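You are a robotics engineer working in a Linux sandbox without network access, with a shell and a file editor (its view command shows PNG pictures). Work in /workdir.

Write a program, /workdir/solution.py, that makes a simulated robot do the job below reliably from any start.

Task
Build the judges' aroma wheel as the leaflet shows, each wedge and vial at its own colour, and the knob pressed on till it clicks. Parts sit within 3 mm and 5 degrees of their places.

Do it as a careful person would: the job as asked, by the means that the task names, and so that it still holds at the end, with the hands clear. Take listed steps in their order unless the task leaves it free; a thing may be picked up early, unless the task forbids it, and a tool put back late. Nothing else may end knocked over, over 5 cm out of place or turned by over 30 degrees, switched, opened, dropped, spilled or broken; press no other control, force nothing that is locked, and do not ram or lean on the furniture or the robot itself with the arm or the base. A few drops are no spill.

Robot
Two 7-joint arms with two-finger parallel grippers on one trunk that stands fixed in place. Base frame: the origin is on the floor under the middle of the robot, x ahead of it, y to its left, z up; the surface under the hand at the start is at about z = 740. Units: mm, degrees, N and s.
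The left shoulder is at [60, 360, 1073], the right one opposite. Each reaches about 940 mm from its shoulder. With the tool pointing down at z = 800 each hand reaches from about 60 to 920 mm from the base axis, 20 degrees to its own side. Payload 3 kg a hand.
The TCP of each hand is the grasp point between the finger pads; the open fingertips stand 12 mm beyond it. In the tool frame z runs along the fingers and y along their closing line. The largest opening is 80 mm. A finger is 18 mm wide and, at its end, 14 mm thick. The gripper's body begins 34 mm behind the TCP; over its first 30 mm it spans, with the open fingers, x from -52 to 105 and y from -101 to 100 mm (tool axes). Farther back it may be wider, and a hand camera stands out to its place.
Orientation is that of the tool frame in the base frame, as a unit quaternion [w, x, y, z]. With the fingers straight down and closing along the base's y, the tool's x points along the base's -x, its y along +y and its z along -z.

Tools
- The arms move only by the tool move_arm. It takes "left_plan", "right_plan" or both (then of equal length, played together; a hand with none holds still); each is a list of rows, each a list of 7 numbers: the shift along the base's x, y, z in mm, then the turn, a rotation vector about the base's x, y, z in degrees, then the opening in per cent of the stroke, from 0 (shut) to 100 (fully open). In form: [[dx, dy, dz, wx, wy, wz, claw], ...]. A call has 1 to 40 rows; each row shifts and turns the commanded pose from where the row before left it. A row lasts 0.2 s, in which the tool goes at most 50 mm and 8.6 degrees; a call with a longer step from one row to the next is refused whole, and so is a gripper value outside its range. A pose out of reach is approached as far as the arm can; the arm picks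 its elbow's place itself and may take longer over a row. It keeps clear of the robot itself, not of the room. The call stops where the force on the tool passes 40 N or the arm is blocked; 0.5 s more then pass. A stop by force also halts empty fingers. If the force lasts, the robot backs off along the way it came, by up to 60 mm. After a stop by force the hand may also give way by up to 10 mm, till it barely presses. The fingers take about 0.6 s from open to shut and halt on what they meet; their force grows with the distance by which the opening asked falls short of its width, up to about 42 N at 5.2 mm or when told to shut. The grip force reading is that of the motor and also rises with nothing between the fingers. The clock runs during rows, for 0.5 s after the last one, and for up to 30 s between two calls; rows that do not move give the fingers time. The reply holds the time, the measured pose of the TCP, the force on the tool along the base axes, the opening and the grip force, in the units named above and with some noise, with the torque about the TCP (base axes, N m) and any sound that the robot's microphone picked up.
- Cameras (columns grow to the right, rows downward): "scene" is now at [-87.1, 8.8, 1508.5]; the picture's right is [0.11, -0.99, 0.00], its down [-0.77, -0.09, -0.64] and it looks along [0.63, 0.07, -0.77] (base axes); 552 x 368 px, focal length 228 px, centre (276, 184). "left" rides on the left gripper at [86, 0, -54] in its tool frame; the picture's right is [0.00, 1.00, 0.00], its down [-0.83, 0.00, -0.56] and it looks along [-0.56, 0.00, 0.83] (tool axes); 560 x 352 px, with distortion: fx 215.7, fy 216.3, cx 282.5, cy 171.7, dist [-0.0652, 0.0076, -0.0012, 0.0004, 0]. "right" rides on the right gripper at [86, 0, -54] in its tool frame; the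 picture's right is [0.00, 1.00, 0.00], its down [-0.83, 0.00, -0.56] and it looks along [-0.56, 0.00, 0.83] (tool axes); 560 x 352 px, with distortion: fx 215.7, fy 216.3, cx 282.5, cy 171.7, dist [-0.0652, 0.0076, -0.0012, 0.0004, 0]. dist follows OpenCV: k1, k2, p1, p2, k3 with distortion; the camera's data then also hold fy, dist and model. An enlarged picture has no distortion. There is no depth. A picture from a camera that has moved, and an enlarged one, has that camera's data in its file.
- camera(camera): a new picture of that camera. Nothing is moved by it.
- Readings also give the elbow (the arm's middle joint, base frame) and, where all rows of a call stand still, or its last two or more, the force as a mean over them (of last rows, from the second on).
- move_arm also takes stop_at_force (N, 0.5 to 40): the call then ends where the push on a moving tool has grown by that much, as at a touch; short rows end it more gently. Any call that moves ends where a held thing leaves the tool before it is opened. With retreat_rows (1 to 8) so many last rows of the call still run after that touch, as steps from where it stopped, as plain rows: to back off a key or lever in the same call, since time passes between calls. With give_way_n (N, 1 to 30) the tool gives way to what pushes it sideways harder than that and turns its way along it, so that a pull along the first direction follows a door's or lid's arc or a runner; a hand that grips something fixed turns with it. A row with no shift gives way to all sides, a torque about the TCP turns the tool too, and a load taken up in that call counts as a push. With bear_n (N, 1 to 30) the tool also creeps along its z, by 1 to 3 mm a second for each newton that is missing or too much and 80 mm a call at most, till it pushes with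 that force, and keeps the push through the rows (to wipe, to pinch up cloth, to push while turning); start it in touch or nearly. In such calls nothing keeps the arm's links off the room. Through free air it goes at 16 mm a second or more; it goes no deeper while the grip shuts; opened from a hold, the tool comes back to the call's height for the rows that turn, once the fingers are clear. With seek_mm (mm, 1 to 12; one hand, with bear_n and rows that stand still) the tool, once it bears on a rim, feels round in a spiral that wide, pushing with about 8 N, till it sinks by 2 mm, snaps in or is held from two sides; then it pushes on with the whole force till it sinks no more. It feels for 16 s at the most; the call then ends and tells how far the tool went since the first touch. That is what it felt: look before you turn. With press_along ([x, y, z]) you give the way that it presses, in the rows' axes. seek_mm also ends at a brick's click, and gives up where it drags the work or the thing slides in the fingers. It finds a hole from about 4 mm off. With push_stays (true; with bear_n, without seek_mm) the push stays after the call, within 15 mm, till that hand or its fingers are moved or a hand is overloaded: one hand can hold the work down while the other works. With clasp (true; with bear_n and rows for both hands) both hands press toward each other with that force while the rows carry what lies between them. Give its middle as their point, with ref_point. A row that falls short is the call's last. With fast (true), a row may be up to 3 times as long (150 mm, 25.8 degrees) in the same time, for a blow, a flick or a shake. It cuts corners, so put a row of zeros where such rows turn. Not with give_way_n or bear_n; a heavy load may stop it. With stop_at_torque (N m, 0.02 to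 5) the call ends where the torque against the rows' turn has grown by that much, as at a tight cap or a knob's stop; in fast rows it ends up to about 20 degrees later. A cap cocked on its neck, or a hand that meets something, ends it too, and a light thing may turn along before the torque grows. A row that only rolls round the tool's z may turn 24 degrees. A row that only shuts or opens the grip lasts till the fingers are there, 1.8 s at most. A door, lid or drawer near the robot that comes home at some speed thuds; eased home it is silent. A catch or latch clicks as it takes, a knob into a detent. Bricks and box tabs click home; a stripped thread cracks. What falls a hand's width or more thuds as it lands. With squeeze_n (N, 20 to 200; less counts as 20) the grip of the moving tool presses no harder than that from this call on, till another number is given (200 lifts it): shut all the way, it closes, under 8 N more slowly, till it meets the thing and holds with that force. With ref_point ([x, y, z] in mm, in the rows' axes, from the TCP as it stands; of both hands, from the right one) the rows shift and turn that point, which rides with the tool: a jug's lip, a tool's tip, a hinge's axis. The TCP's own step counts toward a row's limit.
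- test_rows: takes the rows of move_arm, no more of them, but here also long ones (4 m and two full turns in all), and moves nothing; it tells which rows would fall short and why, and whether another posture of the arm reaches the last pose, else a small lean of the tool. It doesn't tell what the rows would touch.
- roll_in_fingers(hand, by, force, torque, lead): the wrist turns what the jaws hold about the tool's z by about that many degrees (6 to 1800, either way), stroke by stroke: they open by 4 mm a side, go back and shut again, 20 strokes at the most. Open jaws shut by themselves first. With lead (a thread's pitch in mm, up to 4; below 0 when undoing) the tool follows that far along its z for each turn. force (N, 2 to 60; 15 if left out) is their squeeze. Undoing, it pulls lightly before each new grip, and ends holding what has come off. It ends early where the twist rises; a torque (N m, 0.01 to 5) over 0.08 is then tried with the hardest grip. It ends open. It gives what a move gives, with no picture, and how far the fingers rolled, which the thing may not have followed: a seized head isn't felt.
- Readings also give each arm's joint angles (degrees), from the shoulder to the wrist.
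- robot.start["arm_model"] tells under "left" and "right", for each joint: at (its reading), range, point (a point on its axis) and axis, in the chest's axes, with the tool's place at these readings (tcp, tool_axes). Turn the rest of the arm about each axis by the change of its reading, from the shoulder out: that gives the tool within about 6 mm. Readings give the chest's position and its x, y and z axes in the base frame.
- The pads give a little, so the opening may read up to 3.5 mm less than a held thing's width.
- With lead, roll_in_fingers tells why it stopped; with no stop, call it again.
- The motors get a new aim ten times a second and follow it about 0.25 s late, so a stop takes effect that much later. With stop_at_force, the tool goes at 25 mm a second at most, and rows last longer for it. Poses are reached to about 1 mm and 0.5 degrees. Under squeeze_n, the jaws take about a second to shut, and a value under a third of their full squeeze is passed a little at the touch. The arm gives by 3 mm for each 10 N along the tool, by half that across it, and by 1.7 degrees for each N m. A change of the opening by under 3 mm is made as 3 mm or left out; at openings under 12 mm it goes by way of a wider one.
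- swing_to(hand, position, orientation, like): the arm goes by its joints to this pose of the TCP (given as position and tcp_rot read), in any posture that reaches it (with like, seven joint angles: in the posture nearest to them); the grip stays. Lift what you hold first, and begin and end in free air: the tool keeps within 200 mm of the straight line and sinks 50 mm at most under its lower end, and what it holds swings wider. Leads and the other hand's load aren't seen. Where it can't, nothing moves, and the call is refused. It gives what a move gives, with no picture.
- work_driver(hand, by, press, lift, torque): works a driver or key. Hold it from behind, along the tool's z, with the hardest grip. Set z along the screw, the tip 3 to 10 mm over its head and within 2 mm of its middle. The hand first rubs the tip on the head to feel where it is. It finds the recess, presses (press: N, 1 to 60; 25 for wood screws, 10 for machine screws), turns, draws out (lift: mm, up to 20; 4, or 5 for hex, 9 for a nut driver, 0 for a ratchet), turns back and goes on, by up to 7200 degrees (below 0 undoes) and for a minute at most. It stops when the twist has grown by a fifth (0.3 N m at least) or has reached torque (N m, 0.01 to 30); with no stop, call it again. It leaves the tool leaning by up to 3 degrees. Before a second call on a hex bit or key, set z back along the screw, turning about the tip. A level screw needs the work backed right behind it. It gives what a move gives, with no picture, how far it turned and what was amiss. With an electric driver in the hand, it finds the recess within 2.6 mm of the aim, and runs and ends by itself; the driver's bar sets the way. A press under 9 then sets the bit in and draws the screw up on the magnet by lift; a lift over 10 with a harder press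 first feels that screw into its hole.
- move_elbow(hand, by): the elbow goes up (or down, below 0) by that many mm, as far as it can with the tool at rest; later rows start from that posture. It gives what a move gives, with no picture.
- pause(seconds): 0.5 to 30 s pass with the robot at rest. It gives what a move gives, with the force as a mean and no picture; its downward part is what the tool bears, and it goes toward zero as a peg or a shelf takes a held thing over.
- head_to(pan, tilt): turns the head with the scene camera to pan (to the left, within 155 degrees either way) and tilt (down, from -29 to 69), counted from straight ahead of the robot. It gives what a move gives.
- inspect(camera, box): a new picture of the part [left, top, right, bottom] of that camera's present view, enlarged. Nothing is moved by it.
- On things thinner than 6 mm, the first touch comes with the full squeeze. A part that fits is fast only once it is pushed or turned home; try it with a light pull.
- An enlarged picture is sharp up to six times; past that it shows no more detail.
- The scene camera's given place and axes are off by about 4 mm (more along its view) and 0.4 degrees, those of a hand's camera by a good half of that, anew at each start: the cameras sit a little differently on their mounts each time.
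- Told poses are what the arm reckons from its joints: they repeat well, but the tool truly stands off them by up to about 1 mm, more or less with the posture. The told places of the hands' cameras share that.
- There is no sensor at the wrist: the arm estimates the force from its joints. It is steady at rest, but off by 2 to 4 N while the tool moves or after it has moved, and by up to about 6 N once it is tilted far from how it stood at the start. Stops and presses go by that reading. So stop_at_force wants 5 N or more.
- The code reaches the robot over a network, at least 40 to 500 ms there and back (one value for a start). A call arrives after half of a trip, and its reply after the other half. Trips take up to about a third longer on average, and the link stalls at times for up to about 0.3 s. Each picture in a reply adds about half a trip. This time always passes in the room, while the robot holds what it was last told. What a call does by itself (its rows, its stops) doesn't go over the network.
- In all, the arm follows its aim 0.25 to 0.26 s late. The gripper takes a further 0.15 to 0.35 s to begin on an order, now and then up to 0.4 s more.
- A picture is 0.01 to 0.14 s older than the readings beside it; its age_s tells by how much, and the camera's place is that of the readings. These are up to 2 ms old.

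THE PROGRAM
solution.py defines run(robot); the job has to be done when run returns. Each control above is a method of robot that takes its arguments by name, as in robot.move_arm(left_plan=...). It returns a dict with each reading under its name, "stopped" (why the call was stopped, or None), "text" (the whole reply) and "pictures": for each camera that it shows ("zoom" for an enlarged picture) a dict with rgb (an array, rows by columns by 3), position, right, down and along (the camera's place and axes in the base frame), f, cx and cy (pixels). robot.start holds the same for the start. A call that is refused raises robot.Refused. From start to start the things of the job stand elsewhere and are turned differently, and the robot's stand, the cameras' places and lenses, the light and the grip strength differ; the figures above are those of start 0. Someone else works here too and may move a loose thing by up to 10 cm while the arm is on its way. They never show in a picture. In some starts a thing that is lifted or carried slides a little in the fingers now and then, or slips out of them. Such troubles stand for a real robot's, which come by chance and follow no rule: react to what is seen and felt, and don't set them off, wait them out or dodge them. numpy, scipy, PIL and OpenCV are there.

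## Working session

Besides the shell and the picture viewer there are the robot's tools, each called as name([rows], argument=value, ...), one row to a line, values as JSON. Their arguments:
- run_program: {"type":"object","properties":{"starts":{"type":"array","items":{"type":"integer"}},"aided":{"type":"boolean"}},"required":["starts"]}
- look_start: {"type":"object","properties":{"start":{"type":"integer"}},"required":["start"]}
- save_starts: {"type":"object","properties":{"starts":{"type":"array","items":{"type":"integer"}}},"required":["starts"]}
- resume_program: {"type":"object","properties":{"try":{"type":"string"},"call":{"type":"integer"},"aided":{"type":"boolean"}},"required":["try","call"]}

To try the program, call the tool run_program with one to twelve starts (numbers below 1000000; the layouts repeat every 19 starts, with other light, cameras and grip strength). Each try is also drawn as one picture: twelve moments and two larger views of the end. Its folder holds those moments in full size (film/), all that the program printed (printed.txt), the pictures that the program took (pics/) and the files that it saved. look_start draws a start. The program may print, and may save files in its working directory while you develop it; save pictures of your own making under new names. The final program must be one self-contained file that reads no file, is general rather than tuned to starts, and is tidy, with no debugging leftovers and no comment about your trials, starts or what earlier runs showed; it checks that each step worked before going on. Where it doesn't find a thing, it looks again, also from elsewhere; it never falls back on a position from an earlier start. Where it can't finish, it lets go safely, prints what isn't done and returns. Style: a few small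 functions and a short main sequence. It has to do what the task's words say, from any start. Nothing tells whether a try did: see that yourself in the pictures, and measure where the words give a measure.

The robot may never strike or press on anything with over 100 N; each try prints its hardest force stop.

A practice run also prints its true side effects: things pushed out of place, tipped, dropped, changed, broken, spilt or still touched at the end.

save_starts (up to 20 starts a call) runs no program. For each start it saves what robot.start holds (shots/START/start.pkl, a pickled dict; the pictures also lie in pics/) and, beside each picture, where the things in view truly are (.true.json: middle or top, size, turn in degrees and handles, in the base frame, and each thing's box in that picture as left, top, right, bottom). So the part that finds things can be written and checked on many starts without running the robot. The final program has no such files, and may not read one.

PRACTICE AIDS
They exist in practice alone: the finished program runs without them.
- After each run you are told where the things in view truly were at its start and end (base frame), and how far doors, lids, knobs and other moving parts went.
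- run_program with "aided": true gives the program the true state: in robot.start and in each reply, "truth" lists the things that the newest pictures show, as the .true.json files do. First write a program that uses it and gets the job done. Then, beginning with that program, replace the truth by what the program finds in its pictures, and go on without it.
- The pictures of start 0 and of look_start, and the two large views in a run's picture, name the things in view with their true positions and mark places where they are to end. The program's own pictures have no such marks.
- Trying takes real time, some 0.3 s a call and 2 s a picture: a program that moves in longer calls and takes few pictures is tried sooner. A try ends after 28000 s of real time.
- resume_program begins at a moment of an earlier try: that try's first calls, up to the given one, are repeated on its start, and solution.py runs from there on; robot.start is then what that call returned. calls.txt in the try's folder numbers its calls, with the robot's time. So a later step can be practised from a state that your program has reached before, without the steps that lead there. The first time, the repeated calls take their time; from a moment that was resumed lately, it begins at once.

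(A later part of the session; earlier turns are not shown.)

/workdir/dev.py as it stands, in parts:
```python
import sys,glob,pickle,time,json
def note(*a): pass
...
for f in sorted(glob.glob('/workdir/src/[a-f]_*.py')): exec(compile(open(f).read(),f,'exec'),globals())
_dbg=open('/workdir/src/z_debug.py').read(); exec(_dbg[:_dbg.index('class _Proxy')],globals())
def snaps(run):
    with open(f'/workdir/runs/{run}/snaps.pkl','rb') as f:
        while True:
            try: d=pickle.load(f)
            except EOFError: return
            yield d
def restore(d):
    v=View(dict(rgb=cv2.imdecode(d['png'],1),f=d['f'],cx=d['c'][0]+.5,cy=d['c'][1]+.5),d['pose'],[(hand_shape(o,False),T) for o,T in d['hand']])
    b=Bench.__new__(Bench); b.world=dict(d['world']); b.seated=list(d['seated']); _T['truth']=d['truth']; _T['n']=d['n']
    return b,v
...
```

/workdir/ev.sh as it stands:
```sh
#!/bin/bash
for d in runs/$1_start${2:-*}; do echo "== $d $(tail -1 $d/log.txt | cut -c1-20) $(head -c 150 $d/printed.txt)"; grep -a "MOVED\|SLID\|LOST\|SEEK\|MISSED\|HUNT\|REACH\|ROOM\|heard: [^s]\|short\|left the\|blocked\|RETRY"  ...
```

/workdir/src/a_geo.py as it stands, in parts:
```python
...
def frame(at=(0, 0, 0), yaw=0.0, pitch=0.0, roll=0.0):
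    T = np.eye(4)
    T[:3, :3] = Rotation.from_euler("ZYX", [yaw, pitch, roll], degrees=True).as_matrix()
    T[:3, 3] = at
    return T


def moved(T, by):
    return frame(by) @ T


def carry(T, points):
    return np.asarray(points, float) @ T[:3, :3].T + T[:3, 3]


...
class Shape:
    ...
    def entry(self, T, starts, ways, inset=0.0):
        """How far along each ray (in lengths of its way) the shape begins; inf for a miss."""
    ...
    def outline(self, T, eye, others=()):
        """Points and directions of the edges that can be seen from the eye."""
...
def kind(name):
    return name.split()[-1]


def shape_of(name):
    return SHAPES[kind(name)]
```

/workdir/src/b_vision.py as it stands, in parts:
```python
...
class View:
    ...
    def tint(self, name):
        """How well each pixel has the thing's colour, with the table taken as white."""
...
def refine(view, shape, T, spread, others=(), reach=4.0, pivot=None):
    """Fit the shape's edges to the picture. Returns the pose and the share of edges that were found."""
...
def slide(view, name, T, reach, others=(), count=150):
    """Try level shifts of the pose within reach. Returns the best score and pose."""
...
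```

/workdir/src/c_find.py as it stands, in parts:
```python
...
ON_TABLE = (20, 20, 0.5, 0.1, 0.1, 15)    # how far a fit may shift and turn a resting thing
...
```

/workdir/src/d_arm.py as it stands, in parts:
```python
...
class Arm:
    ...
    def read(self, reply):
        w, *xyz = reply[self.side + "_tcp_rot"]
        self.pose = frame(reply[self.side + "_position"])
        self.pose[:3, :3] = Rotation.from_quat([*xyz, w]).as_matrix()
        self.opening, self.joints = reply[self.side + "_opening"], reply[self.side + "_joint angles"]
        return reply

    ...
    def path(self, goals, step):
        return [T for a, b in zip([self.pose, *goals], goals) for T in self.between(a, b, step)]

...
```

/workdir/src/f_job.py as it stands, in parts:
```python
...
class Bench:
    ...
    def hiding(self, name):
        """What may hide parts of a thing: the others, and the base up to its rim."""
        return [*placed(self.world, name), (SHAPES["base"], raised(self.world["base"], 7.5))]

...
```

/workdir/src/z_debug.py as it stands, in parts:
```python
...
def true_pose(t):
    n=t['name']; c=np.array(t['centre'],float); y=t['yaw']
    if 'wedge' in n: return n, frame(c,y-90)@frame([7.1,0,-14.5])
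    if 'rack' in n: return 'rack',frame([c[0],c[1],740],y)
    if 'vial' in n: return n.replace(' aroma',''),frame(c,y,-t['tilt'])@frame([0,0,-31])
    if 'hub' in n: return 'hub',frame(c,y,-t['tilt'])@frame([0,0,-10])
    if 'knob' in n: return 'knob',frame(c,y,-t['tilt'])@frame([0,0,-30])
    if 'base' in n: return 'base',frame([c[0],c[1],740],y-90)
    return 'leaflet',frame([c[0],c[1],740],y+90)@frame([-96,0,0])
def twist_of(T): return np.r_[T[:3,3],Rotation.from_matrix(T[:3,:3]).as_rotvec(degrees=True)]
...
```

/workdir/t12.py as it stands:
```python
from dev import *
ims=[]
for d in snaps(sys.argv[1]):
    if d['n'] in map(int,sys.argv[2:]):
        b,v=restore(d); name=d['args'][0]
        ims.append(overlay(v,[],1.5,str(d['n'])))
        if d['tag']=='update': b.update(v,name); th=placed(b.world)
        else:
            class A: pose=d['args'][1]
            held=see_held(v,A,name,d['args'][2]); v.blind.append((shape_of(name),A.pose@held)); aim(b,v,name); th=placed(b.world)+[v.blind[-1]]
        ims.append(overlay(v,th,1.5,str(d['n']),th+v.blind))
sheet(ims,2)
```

```bash
cd /workdir && sed -i 's/grep -a "MOVED/grep -av "MOVED leaflet" $d\/log.txt | grep -a "MOVED/; s/RETRY" $d\/log.txt/RETRY"/' ev.sh && python - <<'E'
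p='src/z_debug.py'; s=open(p).read()
s=s.replace("    return 'leaflet',frame","    if 'leaflet' not in n: return n+str(int(c[1])),frame(c)\n    return 'leaflet',frame")
open(p,'w').write(s)
E
./ev.sh 016; grep -av "MOVED leaflet\| near \|elbow" runs/016_start7/log.txt | cut -c1-230 | awk -F'[][ ]' '$2>=60 && $2<=260' | grep -av "find [a-z]* wedge\|find [gyrp][a-z]* vial\|find rack" | head -120
```

```text
== runs/016_start11 [257 544s 756r] end The aroma wheel is built.
[70 153s 215r] SEEK gap green wedge [0.7 0.8 0.5]
[105 224s 306r] ROOM knob
[115 245s 334r] SLID [81.7 80.9 81.8 82.  65.2 67.8 71.2 67.3 68.3 51.2] [-1.5 -0.2  0.9  0.   0.5  0.9] at [389.3 129.2 804.6] up1.00 h29 ERR [-0.6 -0.5 -0.5] tilt1
[164 353s 471r] SLID [86.5 86.8 84.6 86.1 53.7 87.5 36.2 50.1 57.6 27.8] [-1.7  0.2  0.3  0.2  1.9 -0.8] at [659.1 -52.5 844.3] up1.00 h11 ERR [ 0.3  0.6 -0.7] tilt0
[234 497s 685r] SLID [69.6 75.  78.1 73.  60.5 57.9 60.4 60.4 64.6 70.2] [-0.8 -0.8 -0.4  0.9  0.4  1.6] at [ 638.8 -110.3  827.7] up1.00 h-39 ERR [1.2 0.4 0.7] tilt0
== runs/016_start2 [225 427s 664r] end The aroma wheel is built.
[101 197s 288r] SEEK gap hub [-0.5 -1.6 -2. ]
[145 290s 447r] SEEK gap knob [-1.  -2.7 -1. ]
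[219 412s 639r] SLID [81.3 82.1 83.5 80.4 70.7 77.8 58.  71.5 72.7 62.6] [-0.1  0.   1.1 -0.1 -0.7  0. ] at [596.9 -97.5 827. ] up1.00 h110 ERR [ 0.2  0.3 -1. ] tilt0
== runs/016_start4 [230 434s 644r] end The aroma wheel is built.
[23 57s 97r] SEEK gap purple wedge [-2.2  0.9 -0.4]
[38 86s 136r] SLID [72.7 74.7 74.9 79.1 74.9 64.8 76.1 35.9 34.4 28.5] [ 0.4  0.  -0.2 -0.8  0.2  3.4] at [ 591.5 -211.9  807.7] up1.00 h-112 ERR [-0.1 -0.4  0.2] tilt0 yaw0.4
[56 127s 197r] SEEK gap yellow wedge [ 0.6 -0.2 -0.7]
[116 238s 344r] SLID [73.6 81.2 60.2 54.2 80.2 61.1 70.1 41.8 46.6 66.4] [ 1.  -0.2 -0.7  0.1 -1.2  0.2] at [ 416.8 -176.8  812.3] up0.05 h120 ERR [-0.3  1.1 -0.1] tilt88
== runs/016_start5 [218 410s 581r] end The aroma wheel is built.
[142 279s 386r] SEEK gap knob [-0.1 -4.2 -2. ]
== runs/016_start6 [285 522s 706r] end The aroma wheel is built.
== runs/016_start7 [255 440s 609r] end Stopped: the brown vial is not to be found. Not done: brown vial, green vial, yellow vial, red vial, purple vial.
[67 129s 182r]   move left 17 {} [589.5 185.8 838.2] F[0.6, 0.4, 2.1] o0.0 J[20, 24, -3, 123, 18, 37, -116] stopped in row 9 (left hand): the held thing left the tool; the commanded pose is now the measured one
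[67 129s 182r] LOST green wedge
[70 132s 185r] HUNT green wedge
[114 217s 299r]   move right 10 {} [ 616.2 -197.6  837.5] F[0.8, 0.4, -0.4] o0.0 J[-4, 28, 20, 120, -16, 35, -9] stopped in row 4 (right hand): the held thing left the tool; the commanded pose is now the measur
[114 217s 299r] LOST hub
[117 220s 302r] HUNT hub
[131 242s 333r] MISSED hub
[137 248s 339r] MOVED hub [599.0, -224.0, 750.0] 0 -> [562.0, -146.0, 750.0] 0
[175 313s 429r] SLID [90.8 93.4 92.6 92.6 61.8 92.6 46.8 54.  55.2 43. ] [-0.4 -0.3  0.2  0.   1.2 -0.1] at [711.   -0.8 843.3] up1.00 h70 ERR [ 0.1  0.9 -0.7] tilt0
[184 327s 458r] HUNT brown vial
[193 341s 479r] HUNT brown vial
[202 354s 499r] HUNT brown vial
[209 366s 514r] HUNT brown vial
[223 388s 542r] HUNT brown vial
== runs/016_start8 [213 403s 553r] end The aroma wheel is built.
[52 96s 134r] SLID [79.  79.2 59.9 74.3 54.  68.1 69.2 39.5 37.3 34.6] [-0.2 -0.1  1.  -0.7  0.4  0.2] at [ 661.2 -137.9  805.4] up1.00 h-36 ERR [-0.6 -0.4 -1.3] tilt1 yaw-0.3
[98 183s 238r] SLID [89.1 88.8 88.7 90.9 88.7 46.3 88.  33.2 33.7 44.2] [-0.2 -0.4  1.   0.  -0.1  0.9] at [ 611.9 -100.6  844.1] up1.00 h59 ERR [-0.1  0.4 -0.9] tilt0
[126 236s 312r] SLID [85.  86.  86.  88.2 84.7 83.1 56.2 59.  55.4 31.6] [-0.9 -0.3  1.  -1.   1.7  1.8] at [609.  -99.4 842.4] up1.00 h28 ERR [-0.2  1.4 -1.6] tilt1
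== runs/016_start9 [15 16s 34r] end Stopped: the base is not to be seen. Not done: purple wedge, red wedge, yellow wedge, green wedge, brown wedge, hub, knob, brown vial, green vial, yel
[61 118s 170r]   move left 22 {} [429.1 324.8 850.6] F[0.4, -0.8, 4.4] o47.7 J[12, 1, -7, 155, 7, 33, -165] 
[62 118s 172r] update green wedge [45.1 45.7] at [427.8 326.2 739.9] up1.00 h-50 ERR [ 0.2 -0.3  0.4] tilt0 yaw1.2
[62 118s 173r] plan green wedge left cost 2.23 tip -10 to [761.7  36.5 754.7] 1.00
[64 121s 175r]   move left 2 {} [427.5 326.1 850.2] F[0.4, -0.6, 1.5] o47.7 J[12, 1, -8, 156, 8, 33, -162] 
[65 125s 177r]   move left 10 {'stop_at_force': 12} [428.  326.1 766.1] F[1.4, -0.6, 2.3] o47.7 J[10, 17, -3, 153, 16, 19, -169] 
[66 127s 179r]   stay left 0 {} [428.1 326.1 766. ] 33.00 F[0.2, 1.4, 3.9] o33.0 J[10, 17, -3, 153, 16, 20, -169] 
[67 129s 182r]   move left 17 {} [589.5 185.8 838.2] F[0.6, 0.4, 2.1] o0.0 J[20, 24, -3, 123, 18, 37, -116] stopped in row 9 (left hand): the held thing left the tool; the commanded pose is now the measured one
[67 129s 182r] LOST green wedge
[69 131s 184r]   stay left 48 {} [589.4 185.5 838. ] 48.00 F[0.3, -0.4, 2.2] o48.0 J[20, 24, -3, 123, 19, 36, -116] 
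[70 132s 185r]   move left 5 {} [589.4 185.2 923.1] F[-0.4, 0.7, 1.0] o48.0 J[20, 14, -4, 123, 15, 46, -112] 
[70 132s 185r] HUNT green wedge
[71 137s 189r]   move left 17 {} [ 400.4  600.1 1080.2] F[1.1, -0.1, 3.4] o48.0 J[-23, -33, -16, 154, 5, 42, -40] 
[74 138s 195r] base 0 0.99 at [699.2   5.3 739.9] up1.00 h-180 ERR [-10.8   5.3  -0.1] tilt0 yaw0.4
[76 138s 198r] find brown vial 0.40 at [ 679.9 -237.6  745. ] up1.00 h-0 ERR [-11.1   6.4  -0. ] tilt0
[76 138s 201r] find hub 0.38 at [ 590.1 -224.7  740. ] up1.00 h-0 ERR [-9.9  5.3 -0. ] tilt0
[76 138s 201r] find knob 0.45 at [ 541.  -528.1  753.4] up0.03 h78 ERR [-9.   6.2  0.3] tilt88
[76 138s 203r] plan green wedge left cost 1.62 tip -10 to [750.3  42.9 753.9] 1.00
[78 150s 212r]   move left 20 {} [526.1 233.2 849.5] F[1.1, -1.5, 3.8] o48.0 J[25, 15, -10, 136, 18, 37, -142] 
[79 150s 213r] update green wedge [45.5 45.6] at [538.6 230.2 739.9] up1.00 h-32 ERR [ 0.5 -0.   0.4] tilt0 yaw0.1
[79 150s 214r] plan green wedge left cost 1.17 tip -10 to [750.3  42.9 753.9] 1.00
[81 153s 216r]   move left 2 {} [538.8 230.8 851.1] F[-1.2, 0.7, 3.4] o48.0 J[24, 16, -10, 133, 17, 38, -142] 
[82 157s 219r]   move left 10 {'stop_at_force': 12} [538.2 229.5 765.9] F[2.2, -0.9, 2.1] o48.0 J[23, 28, -7, 131, 24, 29, -148] 
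[83 159s 221r]   stay left 0 {} [538.2 229.4 766. ] 33.00 F[2.2, -1.4, 2.0] o33.0 J[23, 28, -7, 131, 24, 29, -148] 
[84 162s 226r]   move left 15 {} [751.5  41.9 831.7] F[1.3, 1.1, 0.7] o32.6 J[37, 54, -18, 76, 30, 49, -66] 
[85 162s 227r] held [75.4 68.7 51.5 67.8 57.  54.1 60.1 41.3 44.6 45.9] [ 0.1  0.1  0.  -0.2  0.2  1.9] at [751.1  42.8 805.5] up1.00 h34 ERR [ 0.2  0.7 -0. ] tilt0 yaw1.3
[85 162s 227r] base 0 0.75 at [710.3   0.1 739.9] up1.00 h-180 ERR [ 0.3  0.1 -0.1] tilt0 yaw0.0
[86 165s 230r]   move left 4 {'stop_at_force': 10} [760.9  37.2 792.3] F[-0.4, -1.0, 2.4] o32.6 J[35, 60, -17, 70, 30, 48, -64] 
[87 167s 233r]   move left 7 {'stop_at_force': 8} [762.3  38.  782.3] F[0.1, 1.9, 4.2] o32.6 J[34, 62, -16, 69, 30, 48, -64] stopped in row 7 (left hand): FORCE tool got
[87 167s 233r] gap green wedge [0.2 1.3 2.2]
[88 169s 235r]   stay left 48 {} [762.3  37.9 782.3] 47.70 F[0.5, 1.1, 3.9] o47.7 J[34, 62, -16, 69, 30, 48, -64] 
[89 170s 236r]   move left 5 {} [762.3  38.1 866.9] F[0.2, -1.1, 3.1] o47.7 J[35, 53, -18, 72, 27, 53, -62] 
[90 170s 237r] base 0 0.89 at [710.4  -0.5 740. ] up1.00 h-180 ERR [ 0.4 -0.5 -0. ] tilt0 yaw0.2
[90 170s 237r] check green wedge 0.37 [ 1.2  1.2 -0.   0.6  0.1 -0.4] at [761.8  38.6 754. ] up1.00 h36 ERR [0.2 1.3 0.5] tilt0 yaw0.8
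[90 170s 237r] DONE green wedge
[90 170s 238r] plan brown wedge left cost 3.39 tip 0 to [690.6  59.7 754. ] 1.00
[92 175s 241r]   move left 14 {} [688.4 240.3 851.9] F[-0.3, -0.6, 2.4] o47.7 J[49, 42, -43, 105, 38, 48, 14] 
[94 176s 243r] update brown wedge [44.9 30.7] at [702.2 236.5 739.9] up1.00 h-63 ERR [-1.  -0.2  0.4] tilt0 yaw0.2
[94 176s 244r] plan brown wedge left cost 3.11 tip 0 to [690.6  59.7 754. ] 1.00
[96 179s 246r]   move left 2 {} [702.4 236.9 850.8] F[-0.6, 1.4, 2.4] o47.7 J[30, 37, -21, 103, 18, 43, 27] 
[97 183s 249r]   move left 10 {'stop_at_force': 12} [702.6 236.1 766.3] F[1.2, -1.5, 1.1] o47.7 J[27, 46, -17, 100, 21, 37, 25] 
[98 184s 250r]   stay left 0 {} [702.5 236.  766.2] 33.60 F[1.3, -1.5, 1.1] o33.6 J[27, 46, -17, 100, 21, 37, 25] 
[99 191s 260r]   move left 31 {} [690.3  61.3 832.4] F[1.0, -0.2, 2.2] o33.6 J[11, 45, 17, 91, -16, 47, -127] 
[100 191s 262r] held [72.5 62.8 68.1 61.4 65.3 67.6 52.  41.4 42.  38.5] [-0.3 -0.5  0.2  0.   0.   0.1] at [690.   61.1 805.8] up1.00 h108 ERR [ 0.2  0.4 -0.7] tilt0 yaw0.3
[100 191s 262r] base 0 0.74 at [710.4   0.7 740.6] up1.00 h-180 ERR [0.4 0.7 0.6] tilt0 yaw0.2
[101 194s 266r]   move left 4 {'stop_at_force': 10} [690.3  61.2 792.8] F[0.9, -0.2, 1.9] o33.6 J[12, 49, 16, 90, -18, 44, -126] 
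[102 196s 269r]   move left 6 {'stop_at_force': 8} [691.2  61.3 780.2] F[-0.8, 0.0, 7.6] o33.6 J[12, 50, 16, 89, -18, 43, -126] 
[102 196s 269r] gap brown wedge [ 0.3  0.1 -0.9]
[103 197s 272r]   stay left 48 {} [691.   61.4 778.8] 47.70 F[1.1, -0.3, 5.0] o47.7 J[12, 51, 16, 89, -18, 43, -127] 
[104 199s 274r]   move left 5 {} [691.5  61.4 863.8] F[2.2, 0.8, 2.4] o47.7 J[10, 42, 18, 91, -16, 50, -128] 
[105 199s 275r] base 0 0.90 at [709.9  -0.5 740.5] up1.00 h180 ERR [-0.1 -0.5  0.5] tilt0 yaw-0.0
[105 199s 275r] check brown wedge 0.33 [ 0.1 -1.  -0.2  0.   0.8  0.2] at [691.2  60.3 754.3] up1.00 h108 ERR [ 0.4 -0.3  0.9] tilt0 yaw0.2
[105 199s 275r] DONE brown wedge
[105 199s 275r] plan hub right cost 3.66 tip 0 to [709.9  -0.5 764.5] 1.00
[106 204s 282r]   move left 22 {} [ 399.2  599.3 1080.3] F[2.0, -0.3, 2.0] o47.7 J[-35, -32, -3, 153, 15, 43, -48] 
[108 208s 286r]   move right 12 {} [ 588.6 -224.9  846.4] F[0.7, -0.7, 0.5] o42.2 J[-3, 22, 16, 128, -12, 32, 3] 
[109 208s 287r] update hub [51.7 51.5] at [ 600.5 -230.9  739.9] up1.00 h0 ERR [ 0.5 -0.9 -0.1] tilt0
[109 208s 287r] plan hub right cost 3.63 tip 0 to [709.9  -0.5 764.5] 1.00
[111 210s 290r]   move right 3 {} [ 600.8 -231.6  846.7] F[1.1, 1.3, 0.3] o42.2 J[-6, 23, 18, 126, -13, 33, -8] 
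[112 214s 294r]   move right 10 {'stop_at_force': 12} [ 600.9 -230.   761.3] F[1.6, 0.0, 0.4] o42.2 J[-1, 35, 13, 123, -18, 24, -4] 
[113 216s 296r]   stay right 0 {} [ 600.9 -230.   761.3] 27.80 F[1.7, 0.0, 0.4] o27.8 J[-1, 35, 13, 123, -18, 24, -4] 
[114 217s 299r]   move right 10 {} [ 616.2 -197.6  837.5] F[0.8, 0.4, -0.4] o0.0 J[-4, 28, 20, 120, -16, 35, -9] stopped in row 4 (right hand): the held thing left the tool; the commanded pose is now the measured one
[114 217s 299r] LOST hub
[116 219s 301r]   stay right 42 {} [ 616.1 -197.6  837.5] 42.60 F[0.6, -0.2, 0.4] o42.6 J[-4, 28, 20, 120, -16, 35, -9] 
[117 220s 302r]   move right 5 {} [ 615.4 -197.5  922.2] F[1.9, 0.0, -0.4] o42.6 J[-6, 18, 23, 120, -10, 44, -13] 
[117 220s 302r] HUNT hub
[118 223s 305r]   move right 12 {} [ 400.1 -600.5 1079.6] F[0.8, 0.2, 1.5] o42.6 J[-32, -31, -6, 153, 13, 43, -46] 
[121 225s 310r] base 0 0.94 at [699.4   5.4 739.9] up1.00 h-175 ERR [-10.6   5.4  -0.1] tilt0 yaw4.6
[123 225s 313r] find brown vial 0.38 at [ 679.9 -237.5  745. ] up1.00 h-1 ERR [-11.1   6.5  -0. ] tilt0
[123 225s 315r] find hub 0.43 at [ 588.7 -218.2  740. ] up1.00 h-1 ERR [-10.3   5.8  -0. ] tilt0
[123 225s 316r] find knob 0.45 at [ 541.2 -528.3  753.4] up0.03 h79 ERR [-8.9  6.1  0.3] tilt88
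[123 225s 316r] plan hub right cost 3.66 tip 0 to [699.4   5.4 763.9] 1.00
[125 233s 321r]   move right 12 {} [ 588.3 -217.6  846.1] F[0.5, -0.1, -0.8] o42.6 J[-7, 22, 21, 128, -15, 32, 6] 
[126 233s 322r] update hub [52.7 53.6] at [ 599.1 -224.4  739.9] up1.00 h-0 ERR [ 0.1 -0.4 -0.1] tilt0
[126 233s 322r] plan hub right cost 3.63 tip 0 to [699.4   5.4 763.9] 1.00
[128 236s 325r]   move right 3 {} [ 599.2 -224.8  845.9] F[0.7, 0.0, 0.7] o42.6 J[-10, 24, 24, 126, -17, 33, -3] 
[130 241s 331r]   move right 10 {'stop_at_force': 12} [ 599.8 -224.1  760.6] F[0.3, -0.1, 0.9] o42.6 J[-5, 36, 17, 123, -24, 25, 1] 
[131 242s 333r]   stay right 0 {} [ 599.8 -224.1  760.7] 0.00 F[0.3, 0.0, 0.9] o0.0 J[-5, 36, 17, 123, -24, 25, 1] 
[131 242s 333r] MISSED hub
[132 244s 334r]   stay right 42 {} [ 599.8 -224.1  760.7] 41.60 F[0.3, -0.1, 1.0] o41.6 J[-5, 36, 17, 123, -24, 25, 1] 
[133 246s 336r]   move right 5 {} [ 598.9 -224.5  845.3] F[1.0, 0.2, -0.3] o41.6 J[-10, 24, 23, 126, -17, 33, -4] 
[133 246s 336r] plan hub right cost 3.63 tip 0 to [699.4   5.4 763.9] 1.00
[135 247s 337r]   move right 2 {} [ 599.1 -224.4  845.8] F[0.5, 0.4, 0.1] o41.6 J[-10, 24, 23, 126, -17, 33, -4] 
[137 248s 339r] MOVED hub [599.0, -224.0, 750.0] 0 -> [562.0, -146.0, 750.0] 0
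[137 248s 340r] update hub [59.6  0. ] at [ 562.5 -146.2  739.9] up1.00 h1 ERR [ 0.5 -0.2 -0.1] tilt0
[137 248s 340r] plan hub right cost 2.63 tip 0 to [699.4   5.4 763.9] 1.00
[139 250s 342r]   move right 3 {} [ 562.9 -146.5  846.3] F[0.9, 0.5, 0.1] o41.6 J[-2, 23, 24, 128, -18, 32, 5] 
[141 252s 346r] update hub [46.5 47.6] at [ 562.5 -146.6  739.8] up1.00 h1 ERR [ 0.5 -0.6 -0.2] tilt0
[141 252s 346r] plan hub right cost 2.63 tip 0 to [699.4   5.4 763.9] 1.00
[143 254s 348r]   move right 2 {} [ 562.8 -146.6  846. ] F[0.5, 0.3, 0.4] o41.6 J[21, 21, 2, 128, -2, 31, -7] 
[144 258s 352r]   move right 10 {'stop_at_force': 12} [ 562.8 -146.5  760.2] F[0.7, 0.1, 0.6] o41.6 J[21, 33, 2, 126, -2, 21, -6] 
[145 260s 355r]   stay right 0 {} [ 562.8 -146.5  760.2] 27.50 F[0.4, 0.3, 0.6] o27.5 J[21, 33, 2, 126, -2, 21, -6] 
[146 263s 360r]   move right 10 {} [699.1   6.  863.6] F[0.3, -1.6, -1.8] o27.5 J[22, 48, 11, 78, -10, 55, -40] 
[147 263s 361r] held [89.8 87.  87.8 86.3 48.3 43.6 46.2 34.9 37.9 43.8] [ 0.  -0.  -0.1  0.1 -0.1 -0. ] at [699.1   5.7 843.2] up1.00 h45 ERR [ 0.   0.7 -0.8] tilt0
[147 263s 361r] base 0 0.96 at [710.   -0.1 740.5] up1.00 h-180 ERR [ 0.  -0.1  0.5] tilt0 yaw0.0
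[148 266s 365r]   move right 4 {'stop_at_force': 10} [710.5   0.  825.3] F[1.0, 0.0, -1.3] o27.5 J[22, 53, 10, 75, -10, 54, -36] 
[149 269s 372r]   move right 16 {'stop_at_force': 8} [710.6  -0.5 783.1] F[0.3, 0.2, 2.5] o27.5 J[22, 58, 9, 73, -10, 50, -36] 
[149 269s 372r] gap hub [ 0.5 -0.6 -1.8]
[150 271s 374r]   stay right 42 {} [710.9  -0.2 782.1] 42.60 F[1.5, 0.7, 0.9] o42.6 J[22, 58, 9, 73, -10, 50, -36] 
[151 272s 375r]   move right 5 {} [710.6  -0.  866.9] F[0.1, 0.2, -1.1] o42.6 J[21, 49, 10, 75, -9, 57, -37] 
[152 272s 376r] base 0 0.92 at [710.5  -0.  740.3] up1.00 h-180 ERR [ 0.5 -0.   0.3] tilt0 yaw0.1
[152 272s 376r] check hub 0.33 [-0.2  0.9 -0.   0.2  0.3  0.1] at [710.8  -1.  764.2] up1.00 h-180 ERR [ 0.7 -0.9  1.2] tilt0
[152 272s 376r] DONE hub
[152 272s 376r] plan knob right cost 11.06 tip -50 to [ 620.5 -480.   740. ] 1.00
[154 276s 381r]   move right 13 {} [ 551.1 -479.   842.8] F[1.0, -0.9, 0.0] o42.6 J[10, 21, -15, 130, -48, 46, -43] 
[155 276s 382r] update knob [34.8 34.8] at [ 549.2 -534.7  753.4] up0.03 h78 ERR [-0.4 -0.4  0.3] tilt88
[155 276s 383r] plan knob right cost 11.00 tip -50 to [ 620.5 -480.   740. ] 1.00
[157 279s 385r]   move right 2 {} [ 559.7 -485.1  843. ] F[0.0, -0.8, -0.7] o42.6 J[9, 23, -15, 128, -47, 47, -44] 
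[158 283s 388r]   move right 10 {'stop_at_force': 12} [ 559.8 -486.8  757.5] F[0.7, 0.3, 1.2] o42.6 J[9, 35, -15, 124, -50, 40, -38] 
[159 284s 390r]   stay right 0 {} [ 559.8 -486.8  757.5] 28.50 F[0.6, 0.4, 1.1] o28.5 J[9, 35, -15, 124, -50, 40, -38] 
[160 289s 397r]   move right 19 {} [ 618.9 -481.5  848.7] F[0.9, -0.2, 1.5] o28.5 J[-42, 27, 22, 125, 74, 39, -138] 
[162 290s 400r] held [91.7 88.6 88.8 88.6 82.2 79.7 81.6 43.6 45.3 50.9] [ 0.   0.1 -0.4  0.1 -0.1 -0.6] at [ 620.4 -479.8  799.8] up1.00 h50 ERR [-0.7  0.3  0.8] tilt0
[163 293s 404r]   move right 4 {'stop_at_force': 10} [ 619.4 -482.8  809.5] F[1.5, 0.1, 0.9] o28.5 J[-42, 33, 22, 123, 76, 38, -142] 
[164 295s 408r]   move right 9 {'stop_at_force': 8} [ 619.3 -482.   789. ] F[2.2, 0.3, 0.7] o28.5 J[-42, 36, 22, 121, 76, 37, -143] stopped in row 9 (right hand): FORCE tool got
[164 295s 408r] gap knob [ 0.1 -0.1  0. ]
[165 296s 409r]   stay right 44 {} [ 619.3 -482.   789. ] 43.50 F[2.2, 0.5, 0.8] o43.5 J[-42, 36, 22, 121, 76, 37, -143] 
[166 298s 411r]   move right 5 {} [ 619.3 -481.9  873.7] F[2.0, -0.5, 0.5] o43.5 J[-42, 24, 22, 126, 72, 41, -134] 
[166 298s 411r] plan knob right cost -0.29 tip 0 to [710.5  -0.  784.3] 1.00
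[168 301s 414r]   move right 8 {} [ 621.1 -480.4  875. ] F[1.0, -0.5, 1.7] o43.5 J[-8, 21, -4, 122, 2, 37, -64] 
[169 301s 415r] update knob [47.7 47.9] at [ 621.3 -479.1  740.1] up1.00 h53 ERR [0.4 0.8 0.1] tilt0
[169 301s 416r] plan knob right cost -0.37 tip 0 to [710.5  -0.  784.3] 1.00
```

```bash
cd /workdir && grep -av "MOVED leaflet\| near \|elbow" runs/016_start7/log.txt | cut -c1-200 | awk -F'[][ ]' '$2>=180 && $2<=225' | grep -a "brown\|HUNT"; for r in 5 2; do grep -a -B6 -A6 "SEEK gap knob" runs/016_start$r/log.txt | grep -av "MOVED leaf" | cut -c1-420; done;  grep -a -B5 -A1 "SEEK gap [a-z]* wedge" runs/016_start4/log.txt | grep -av "MOVED leaf" | cut -c1-420; python t12.py 016_start7 184 193 | tail -3
```

```text
[181 324s 453r] plan brown vial right cost 0.46 tip 0 to [691.5  61.1 763.1] 1.00
[184 327s 457r] update brown vial [19.2 18.7] at [ 691.7 -244.1  745. ] up1.00 h0 ERR [ 0.7 -0.1 -0. ] tilt0
[184 327s 458r] HUNT brown vial
[190 333s 469r] find brown vial 0.38 at [ 679.9 -237.5  745. ] up1.00 h-1 ERR [-11.1   6.5  -0. ] tilt0
[190 333s 471r] plan brown vial right cost -0.16 tip 0 to [674.1  63.7 762.9] 1.00
[193 341s 478r] update brown vial [17.4 16.5] at [ 689.9 -248.4  745. ] up1.00 h-1 ERR [-1.1 -4.4  0. ] tilt0
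[193 341s 479r] HUNT brown vial
[199 346s 490r] find brown vial 0.39 at [ 679.9 -237.5  745. ] up1.00 h-1 ERR [-11.1   6.5  -0. ] tilt0
[199 346s 492r] plan brown vial right cost -0.16 tip 0 to [673.9  63.6 762.9] 1.00
[202 354s 499r] update brown vial [19.1 19.8] at [ 691.2 -244.2  745. ] up1.00 h-1 ERR [ 0.2 -0.2 -0. ] tilt0
[202 354s 499r] HUNT brown vial
[204 359s 504r] find brown vial 0.08 at [662.6  44.  740. ] up1.00 h0 ERR [-28.4 288.   -5. ] tilt0
[206 361s 508r] find brown vial 0.28 at [ 689.9 -246.1  745. ] up1.00 h0 ERR [-1.1 -2.1 -0. ] tilt0
[206 361s 508r] plan brown vial right cost -0.12 tip 0 to [673.9  63.6 762.9] 1.00
[209 366s 514r] update brown vial [ 0.  22.7] at [ 691.6 -244.   745. ] up1.00 h0 ERR [ 0.6  0.  -0. ] tilt0
[209 366s 514r] HUNT brown vial
[213 374s 523r] find brown vial 0.23 at [ 689.2 -239.9  745. ] up1.00 h1 ERR [-1.8  4.1 -0. ] tilt0
[215 377s 527r] find brown vial 0.01 at [535.6 706.7 740. ] up1.00 h-0 ERR [-155.4  950.7   -5. ] tilt0
[219 383s 534r] find brown vial 0.29 at [ 690.4 -244.3  745. ] up1.00 h-0 ERR [-0.6 -0.3 -0. ] tilt0
[219 383s 535r] plan brown vial right cost -0.17 tip 0 to [673.9  63.6 762.9] 1.00
[223 388s 542r] update brown vial [21.9 21.8] at [ 691.8 -244.   745. ] up1.00 h-0 ERR [ 0.8 -0.  -0. ] tilt0
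[223 388s 542r] HUNT brown vial
[225 393s 546r] find brown vial 0.36 at [ 691.4 -245.3  745. ] up1.00 h-1 ERR [ 0.4 -1.3 -0. ] tilt0
[225 393s 547r] plan brown vial right cost -0.17 tip 0 to [673.9  63.6 762.9] 1.00
[139 256s 332r] held [86.6 79.  79.4 79.8 80.5 79.  45.5 57.8 56.5 32.9] [ 0.2  0.1  0.6  0.   0.3 -0. ] at [ 610.1 -148.6  842.5] up1.00 h20 ERR [ 0.2  1.3 -0.5] tilt0
[139 256s 332r] base 0 0.94 at [ 610.5 -148.3  739.7] up1.00 h-180 ERR [ 0.5  1.7 -0.3] tilt0 yaw0.2
[140 259s 336r]   move right 4 {'stop_at_force': 10} [ 611.  -148.1  854.8] F[-0.1, 1.2, -1.0] o28.5 J[7, 26, 14, 119, -11, 36, -41] 
[141 261s 339r]   move right 9 {'stop_at_force': 8} [ 610.4 -147.5  846.2] F[0.3, 0.8, -1.1] o28.5 J[7, 27, 14, 119, -11, 35, -41] stopped in row 6 (right hand): FORCE tool got
[141 261s 339r] gap knob [-0.1  0.6 11.2]
[142 279s 386r]   stay right 0 {'bear_n': 10, 'seek_mm': 4, 'press_along': [0, 0, -1]} [ 610.4 -152.3  833. ] 28.50 F[-3.9, 4.0, 10.0] o28.5 J[7, 28, 13, 119, -12, 34, -39] the right tool went since the first touch: [-0.5, -4.4, -2.0]
[142 279s 386r] SEEK gap knob [-0.1 -4.2 -2. ]
[143 281s 392r]   stay right 0 {'bear_n': 20, 'press_along': [0, 0, -1]} [ 610.6 -150.4  832.2] 28.50 F[-6.6, 4.0, 18.6] o28.5 J[7, 28, 13, 119, -12, 33, -39] heard: snap
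[144 284s 396r]   stay right 44 {} [ 610.6 -150.   832.3] 44.40 F[0.5, 1.5, -1.2] o44.4 J[8, 28, 13, 119, -12, 33, -39] 
[145 285s 398r]   move right 5 {} [ 610.5 -153.7  907.5] F[0.3, 2.6, -1.0] o44.4 J[5, 20, 16, 119, -8, 42, -42] 
[146 285s 399r] base 0 0.97 at [ 610.8 -148.1  739.8] up1.00 h180 ERR [ 0.8  1.9 -0.2] tilt0 yaw-0.2
[146 285s 399r] check knob 0.26 [ 0.3  1.1 -0.  -0.1 -0.2 -0. ] at [ 610.5 -149.2  783.8] up1.00 h180 ERR [0.5 0.8 0.8] tilt0
[146 285s 399r] DONE knob
[142 267s 388r] held [82.7 80.7 80.7 80.5 79.1 82.4 59.7 53.5 57.9 48.3] [ 0.1  0.1  0.8  0.2 -0.1  0.1] at [661.2 -98.8 843.6] up1.00 h70 ERR [ 1.1  0.2 -0.4] tilt1
[142 267s 388r] base 0 0.97 at [660.7 -98.7 739.9] up1.00 h180 ERR [ 0.7  1.3 -0.1] tilt0 yaw-0.1
[143 270s 392r]   move right 4 {'stop_at_force': 10} [660.4 -98.  854.6] F[-0.7, 0.2, -1.0] o28.3 J[34, 35, -12, 103, 10, 43, -52] 
[144 272s 396r]   move right 9 {'stop_at_force': 8} [661.  -97.5 845. ] F[-0.1, 1.3, -2.7] o28.3 J[34, 36, -11, 102, 10, 43, -53] stopped in row 6 (right hand): FORCE tool got
[144 272s 396r] gap knob [ 0.2  0.5 10.7]
[145 290s 447r]   stay right 0 {'bear_n': 10, 'seek_mm': 4, 'press_along': [0, 0, -1]} [ 659.8 -100.7  833.3] 28.30 F[3.5, 4.9, 7.0] o28.3 J[33, 37, -10, 104, 9, 40, -51] the right tool went since the first touch: [-1.5, -3.2, -0.8]
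[145 290s 447r] SEEK gap knob [-1.  -2.7 -1. ]
[146 292s 454r]   stay right 0 {'bear_n': 20, 'press_along': [0, 0, -1]} [ 660.1 -100.4  832.1] 28.30 F[-0.7, 1.6, 20.0] o28.3 J[33, 37, -10, 103, 9, 40, -51] heard: snap
[147 294s 458r]   stay right 44 {} [660.3 -99.6 832.3] 44.30 F[-0.4, 0.7, 0.1] o44.3 J[33, 37, -10, 103, 9, 40, -51] 
[148 296s 460r]   move right 5 {} [ 657.  -102.7  904.3] F[-0.3, -0.1, -1.2] o44.3 J[33, 29, -10, 104, 7, 48, -50] 
[149 296s 461r] base 0 0.98 at [660.3 -98.1 739.7] up1.00 h180 ERR [ 0.3  1.9 -0.3] tilt0 yaw-0.1
[149 296s 461r] check knob 0.25 [ 0.3  1.  -0.  -0.1 -0.4 -0. ] at [660.  -99.1 783.7] up1.00 h180 ERR [0.2 0.8 0.7] tilt0
[149 296s 461r] DONE knob
[20 36s 56r] base 0 0.91 at [ 610.5 -150.6  741.2] up1.00 h180 ERR [ 0.5 -0.6  1.2] tilt0 yaw-0.1
[21 39s 62r]   move left 4 {'stop_at_force': 10} [ 548.2 -150.8  791.6] F[-0.1, -0.3, 0.6] o32.8 J[45, 45, 1, 104, 0, 11, -2] 
[22 41s 65r]   move left 7 {'stop_at_force': 8} [ 548.4 -152.2  785.1] F[0.1, -0.5, 1.7] o32.8 J[45, 46, 2, 103, 0, 10, -2] stopped in row 6 (left hand): FORCE tool got
[22 41s 65r] gap purple wedge [ 0.9 -1.3  5.5]
[23 57s 97r]   stay left 0 {'bear_n': 10, 'seek_mm': 4, 'press_along': [0, 0, -1]} [ 545.3 -150.   779.2] 32.80 F[0.5, -0.7, -0.3] o32.8 J[48, 46, -1, 103, 0, 11, 2] the left tool went since the first touch: [-2.2, 1.2, -5.8] stopped in row 2 (left hand): it sank and bears again, or is held from two sides; the commanded pose is now the measured one
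[23 57s 97r] SEEK gap purple wedge [-2.2  0.9 -0.4]
[24 58s 99r]   stay left 48 {} [ 545.4 -150.   779.2] 47.60 F[0.2, -0.8, 0.3] o47.6 J[48, 46, -1, 103, 0, 11, 2] 
--
[53 117s 178r] base 0 0.87 at [ 610.4 -149.9  741. ] up1.00 h180 ERR [0.4 0.1 1. ] tilt0 yaw-0.0
[54 120s 182r]   move right 4 {'stop_at_force': 10} [ 660.4 -187.5  793.6] F[-1.1, 0.0, -0.4] o32.8 J[25, 37, -9, 110, 10, 34, 3] 
[55 122s 185r]   move right 7 {'stop_at_force': 8} [ 661.  -186.9  784.3] F[-1.6, -0.2, 0.3] o32.8 J[25, 39, -9, 109, 10, 33, 3] stopped in row 6 (right hand): FORCE tool got
[55 122s 185r] gap yellow wedge [0.1 0.3 2.8]
[56 127s 197r]   stay right 0 {'bear_n': 10, 'seek_mm': 4, 'press_along': [0, 0, -1]} [ 661.5 -187.4  780.8] 32.80 F[-1.9, -0.5, 0.9] o32.8 J[24, 39, -8, 108, 10, 33, 2] the right tool went since the first touch: [0.5, -0.2, -3.1] stopped in row 2 (right hand): it sank and bears again, or is held from two sides; the commanded pose is now the measured one
[56 127s 197r] SEEK gap yellow wedge [ 0.6 -0.2 -0.7]
[57 129s 199r]   stay right 48 {} [ 661.5 -187.4  780.8] 47.60 F[-1.0, -0.1, 0.0] o47.6 J[24, 39, -8, 108, 10, 33, 2] 
[193 0s 2r]    near green vial 0.39 at [ 710.2 -293.1  745. ] up1.00 h1 ERR [ 0.2 -0.1  0. ] tilt0
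[193 0s 2r]    near red vial 0.37 at [ 672.8 -196.4  745. ] up1.00 h-0 ERR [-0.2 -0.4 -0. ] tilt0
[193 0s 2r]    near purple vial 0.43 at [ 537.6 -230.7  740. ] up1.00 h-0 ERR [ 0.6 -0.7 -0. ] tilt0
```

View /tmp/m.png

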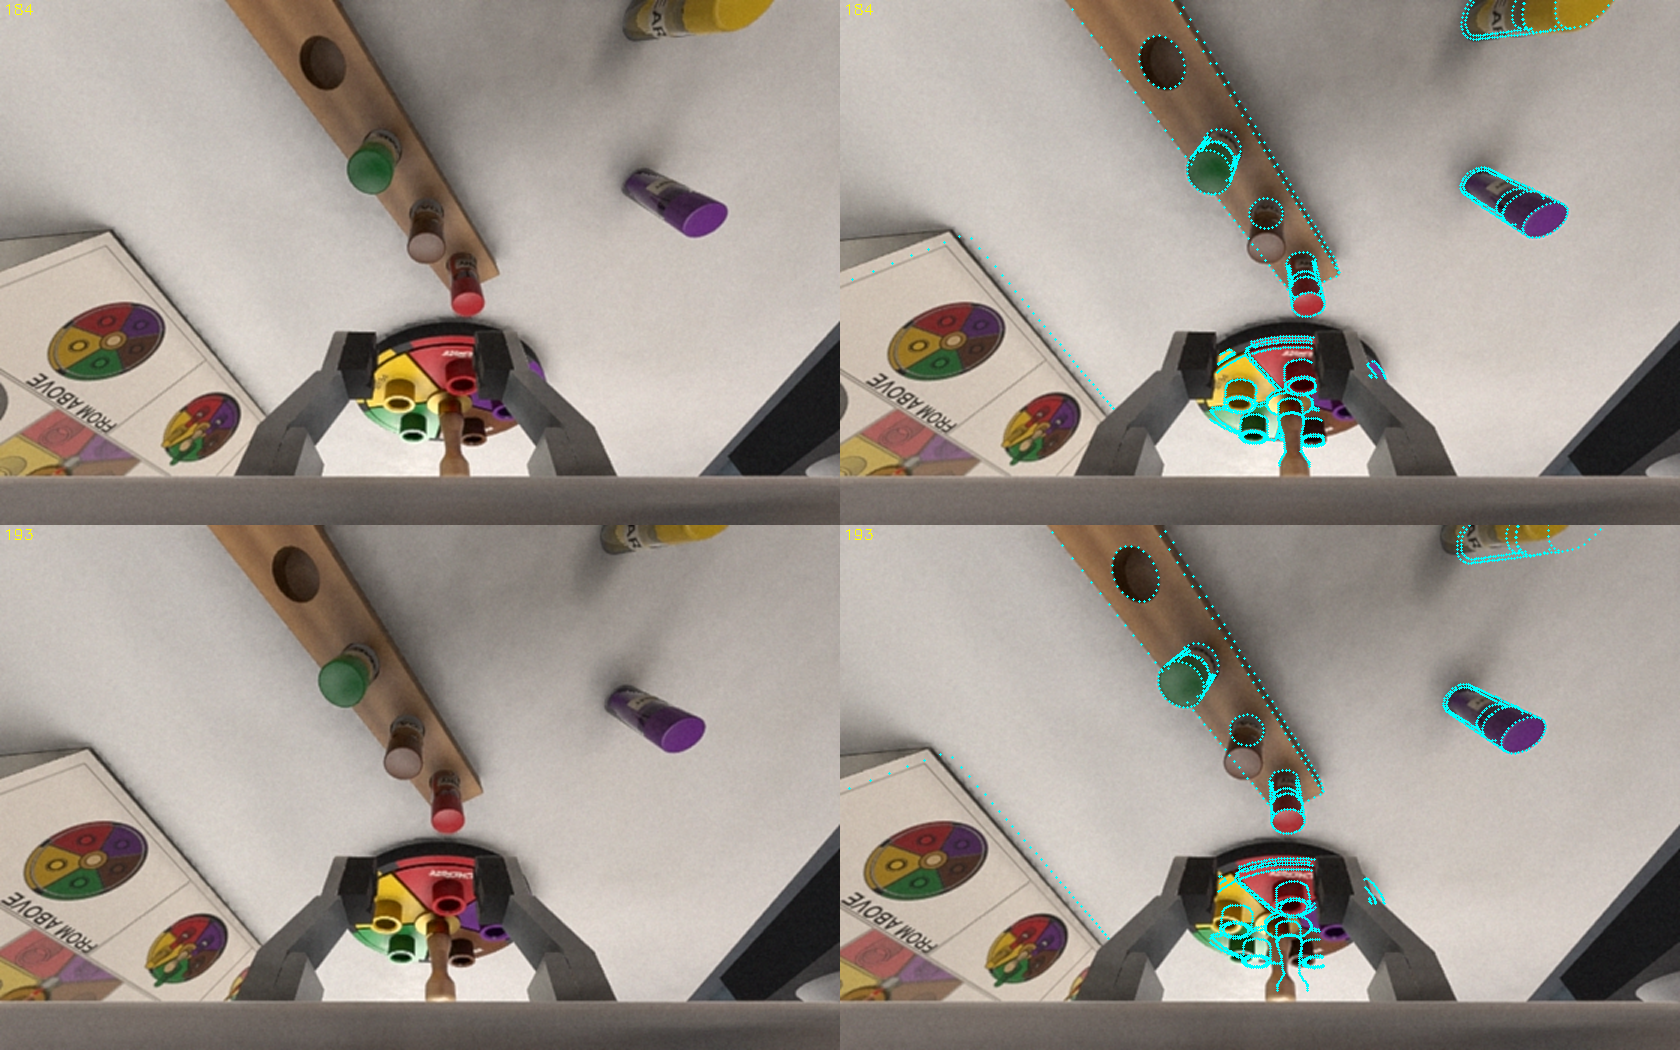

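```bash
cd /workdir && cat > t16.py <<'E'
from dev import *
import dev,collections
def parts(view,name,T,others):
    shape=shape_of(name); middle=carry(T,shape.middle)
    T2,found=refine(view,shape,T,ON_TABLE,others,reach=1.5)
    points,ways=shape.outline(T2,view.eye,[*others,*view.blind])
    out = points[::2] + 5 * (points[::2] - middle) / np.linalg.norm(points[::2] - middle, axis=1)[:, None]
    out = out[np.isinf(shape.entry(T2, view.eye, out - view.eye))]
    core = carry(T2, shape.core)
    inner, outer = (view.read(view.tint(name), p).sum() / max(len(p), 1) for p in (core, out))
    s=slide(view,name,T2,0,others)[0]
    return found,inner,outer,s/max(inner-.5*outer,1e-3),found*s
R=collections.defaultdict(list)
for r in sorted(os.path.basename(p) for p in glob.glob('runs/01[56]_*')):
    for d in snaps(r):
        if d['tag']=='update':
            b,v=restore(d); name=d['args'][0]; t=d['truth'].get(name)
            if not t or t['centre'][2]>780: continue
            T=true_pose(t)[1]
            if kind(name)=='knob' and t['tilt']>50:
                T=b.world[name]; T=moved(T,np.array(t['centre'])-carry(T,[0,0,30]))
            p=parts(v,name,T,b.hiding(name)); R[name+('L' if t['tilt']>50 else '')].append((*p,r[4:],d['n']))
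for n,l in R.items():
    a=np.array([x[:5] for x in l]); print(f'{n:14s} n={len(l)} median',np.median(a,0),'worst',*[(np.array(l[k][:5]),l[k][5:]) for k in np.argsort(a[:,4])[:2]])
E
sed -i 's/^import sys,glob,pickle,time,json/import sys,glob,pickle,time,json,os/' dev.py; python t16.py | sed 's/array//g'
```

```text
Traceback (most recent call last):
  File "/workdir/t16.py", line 15, in <module>
    for d in snaps(r):
             ~~~~~^^^
  File "/workdir/dev.py", line 7, in snaps
    with open(f'/workdir/runs/{run}/snaps.pkl','rb') as f:
         ~~~~^^^^^^^^^^^^^^^^^^^^^^^^^^^^^^^^^^^^^^^
FileNotFoundError: [Errno 2] No such file or directory: '/workdir/runs/016_start9/snaps.pkl'
```

```bash
cd /workdir && sed -i "s#^def snaps(run):#def snaps(run):\n    if not os.path.exists(f'/workdir/runs/{run}/snaps.pkl'): return#" dev.py; python t16.py | sed 's/array//g'; ls runs/016_start9/pics
```

```text
purple wedge   n=11 median [0.88 0.96 0.   0.63 0.53] worst (([0.76, 0.95, 0.  , 0.56, 0.41]), ('start4', 14)) (([0.87, 0.98, 0.  , 0.58, 0.49]), ('start8', 14))
red wedge      n=11 median [0.82 0.99 0.01 0.6  0.48] worst (([0.72, 1.  , 0.01, 0.6 , 0.43]), ('start1', 42)) (([0.77, 1.  , 0.  , 0.56, 0.43]), ('start5', 30))
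yellow wedge   n=12 median [0.87 1.   0.02 0.59 0.51] worst (([0.77, 1.  , 0.  , 0.6 , 0.46]), ('start6', 61)) (([0.85, 0.98, 0.02, 0.55, 0.46]), ('start5', 46))
green wedge    n=12 median [0.85 0.97 0.   0.58 0.48] worst (([0.77, 0.97, 0.  , 0.55, 0.41]), ('start1', 72)) (([0.77, 0.98, 0.01, 0.54, 0.41]), ('start4', 64))
brown wedge    n=12 median [0.87 0.94 0.   0.59 0.47] worst (([0.76, 0.94, 0.  , 0.54, 0.39]), ('start1', 86)) (([0.92, 0.77, 0.  , 0.59, 0.42]), ('start3', 70))
hub            n=12 median [0.85 0.98 0.01 0.62 0.5 ] worst (([0.8 , 0.93, 0.03, 0.61, 0.45]), ('start1', 101)) (([0.81, 0.93, 0.02, 0.62, 0.46]), ('start7', 141))
knobL          n=14 median [0.84 1.   0.01 0.45 0.35] worst (([0.73, 1.  , 0.01, 0.35, 0.26]), ('start4', 109)) (([0.68, 1.  , 0.  , 0.44, 0.3 ]), ('start5', 106))
knob           n=10 median [0.93 1.   0.   0.52 0.48] worst (([0.88, 1.  , 0.  , 0.49, 0.43]), ('start11', 151)) (([0.84, 1.  , 0.  , 0.53, 0.44]), ('start11', 156))
brown vial     n=16 median [0.74 0.85 0.23 0.51 0.23] worst (([0.74, 0.8 , 0.54, 0.42, 0.16]), ('start7', 254)) (([0.7 , 0.82, 0.61, 0.46, 0.17]), ('start7', 184))
green vial     n=8 median [0.73 1.   0.   0.55 0.41] worst (([0.73, 0.99, 0.  , 0.45, 0.33]), ('start3', 141)) (([0.68, 1.  , 0.  , 0.52, 0.36]), ('start4', 169))
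yellow vial    n=9 median [0.76 1.   0.01 0.53 0.4 ] worst (([0.76, 1.  , 0.02, 0.49, 0.37]), ('start11', 208)) (([0.8 , 1.  , 0.01, 0.49, 0.39]), ('start4', 186))
red vial       n=8 median [0.79 1.   0.   0.55 0.43] worst (([0.83, 1.  , 0.  , 0.43, 0.36]), ('start11', 227)) (([0.79, 1.  , 0.06, 0.48, 0.37]), ('start8', 183))
purple vial    n=9 median [0.71 1.   0.   0.54 0.41] worst (([0.71, 0.97, 0.  , 0.45, 0.31]), ('start5', 205)) (([0.68, 1.  , 0.01, 0.49, 0.33]), ('start4', 217))
000_left.json
000_left.png
000_right.json
000_right.png
000_scene.json
000_scene.png
006_zoom.json
006_zoom.png
007_zoom.json
007_zoom.png
009_scene.json
009_scene.png
010_zoom.json
010_zoom.png
012_scene.json
012_scene.png
013_zoom.json
013_zoom.png
015_scene.json
015_scene.png
016_zoom.json
016_zoom.png
```

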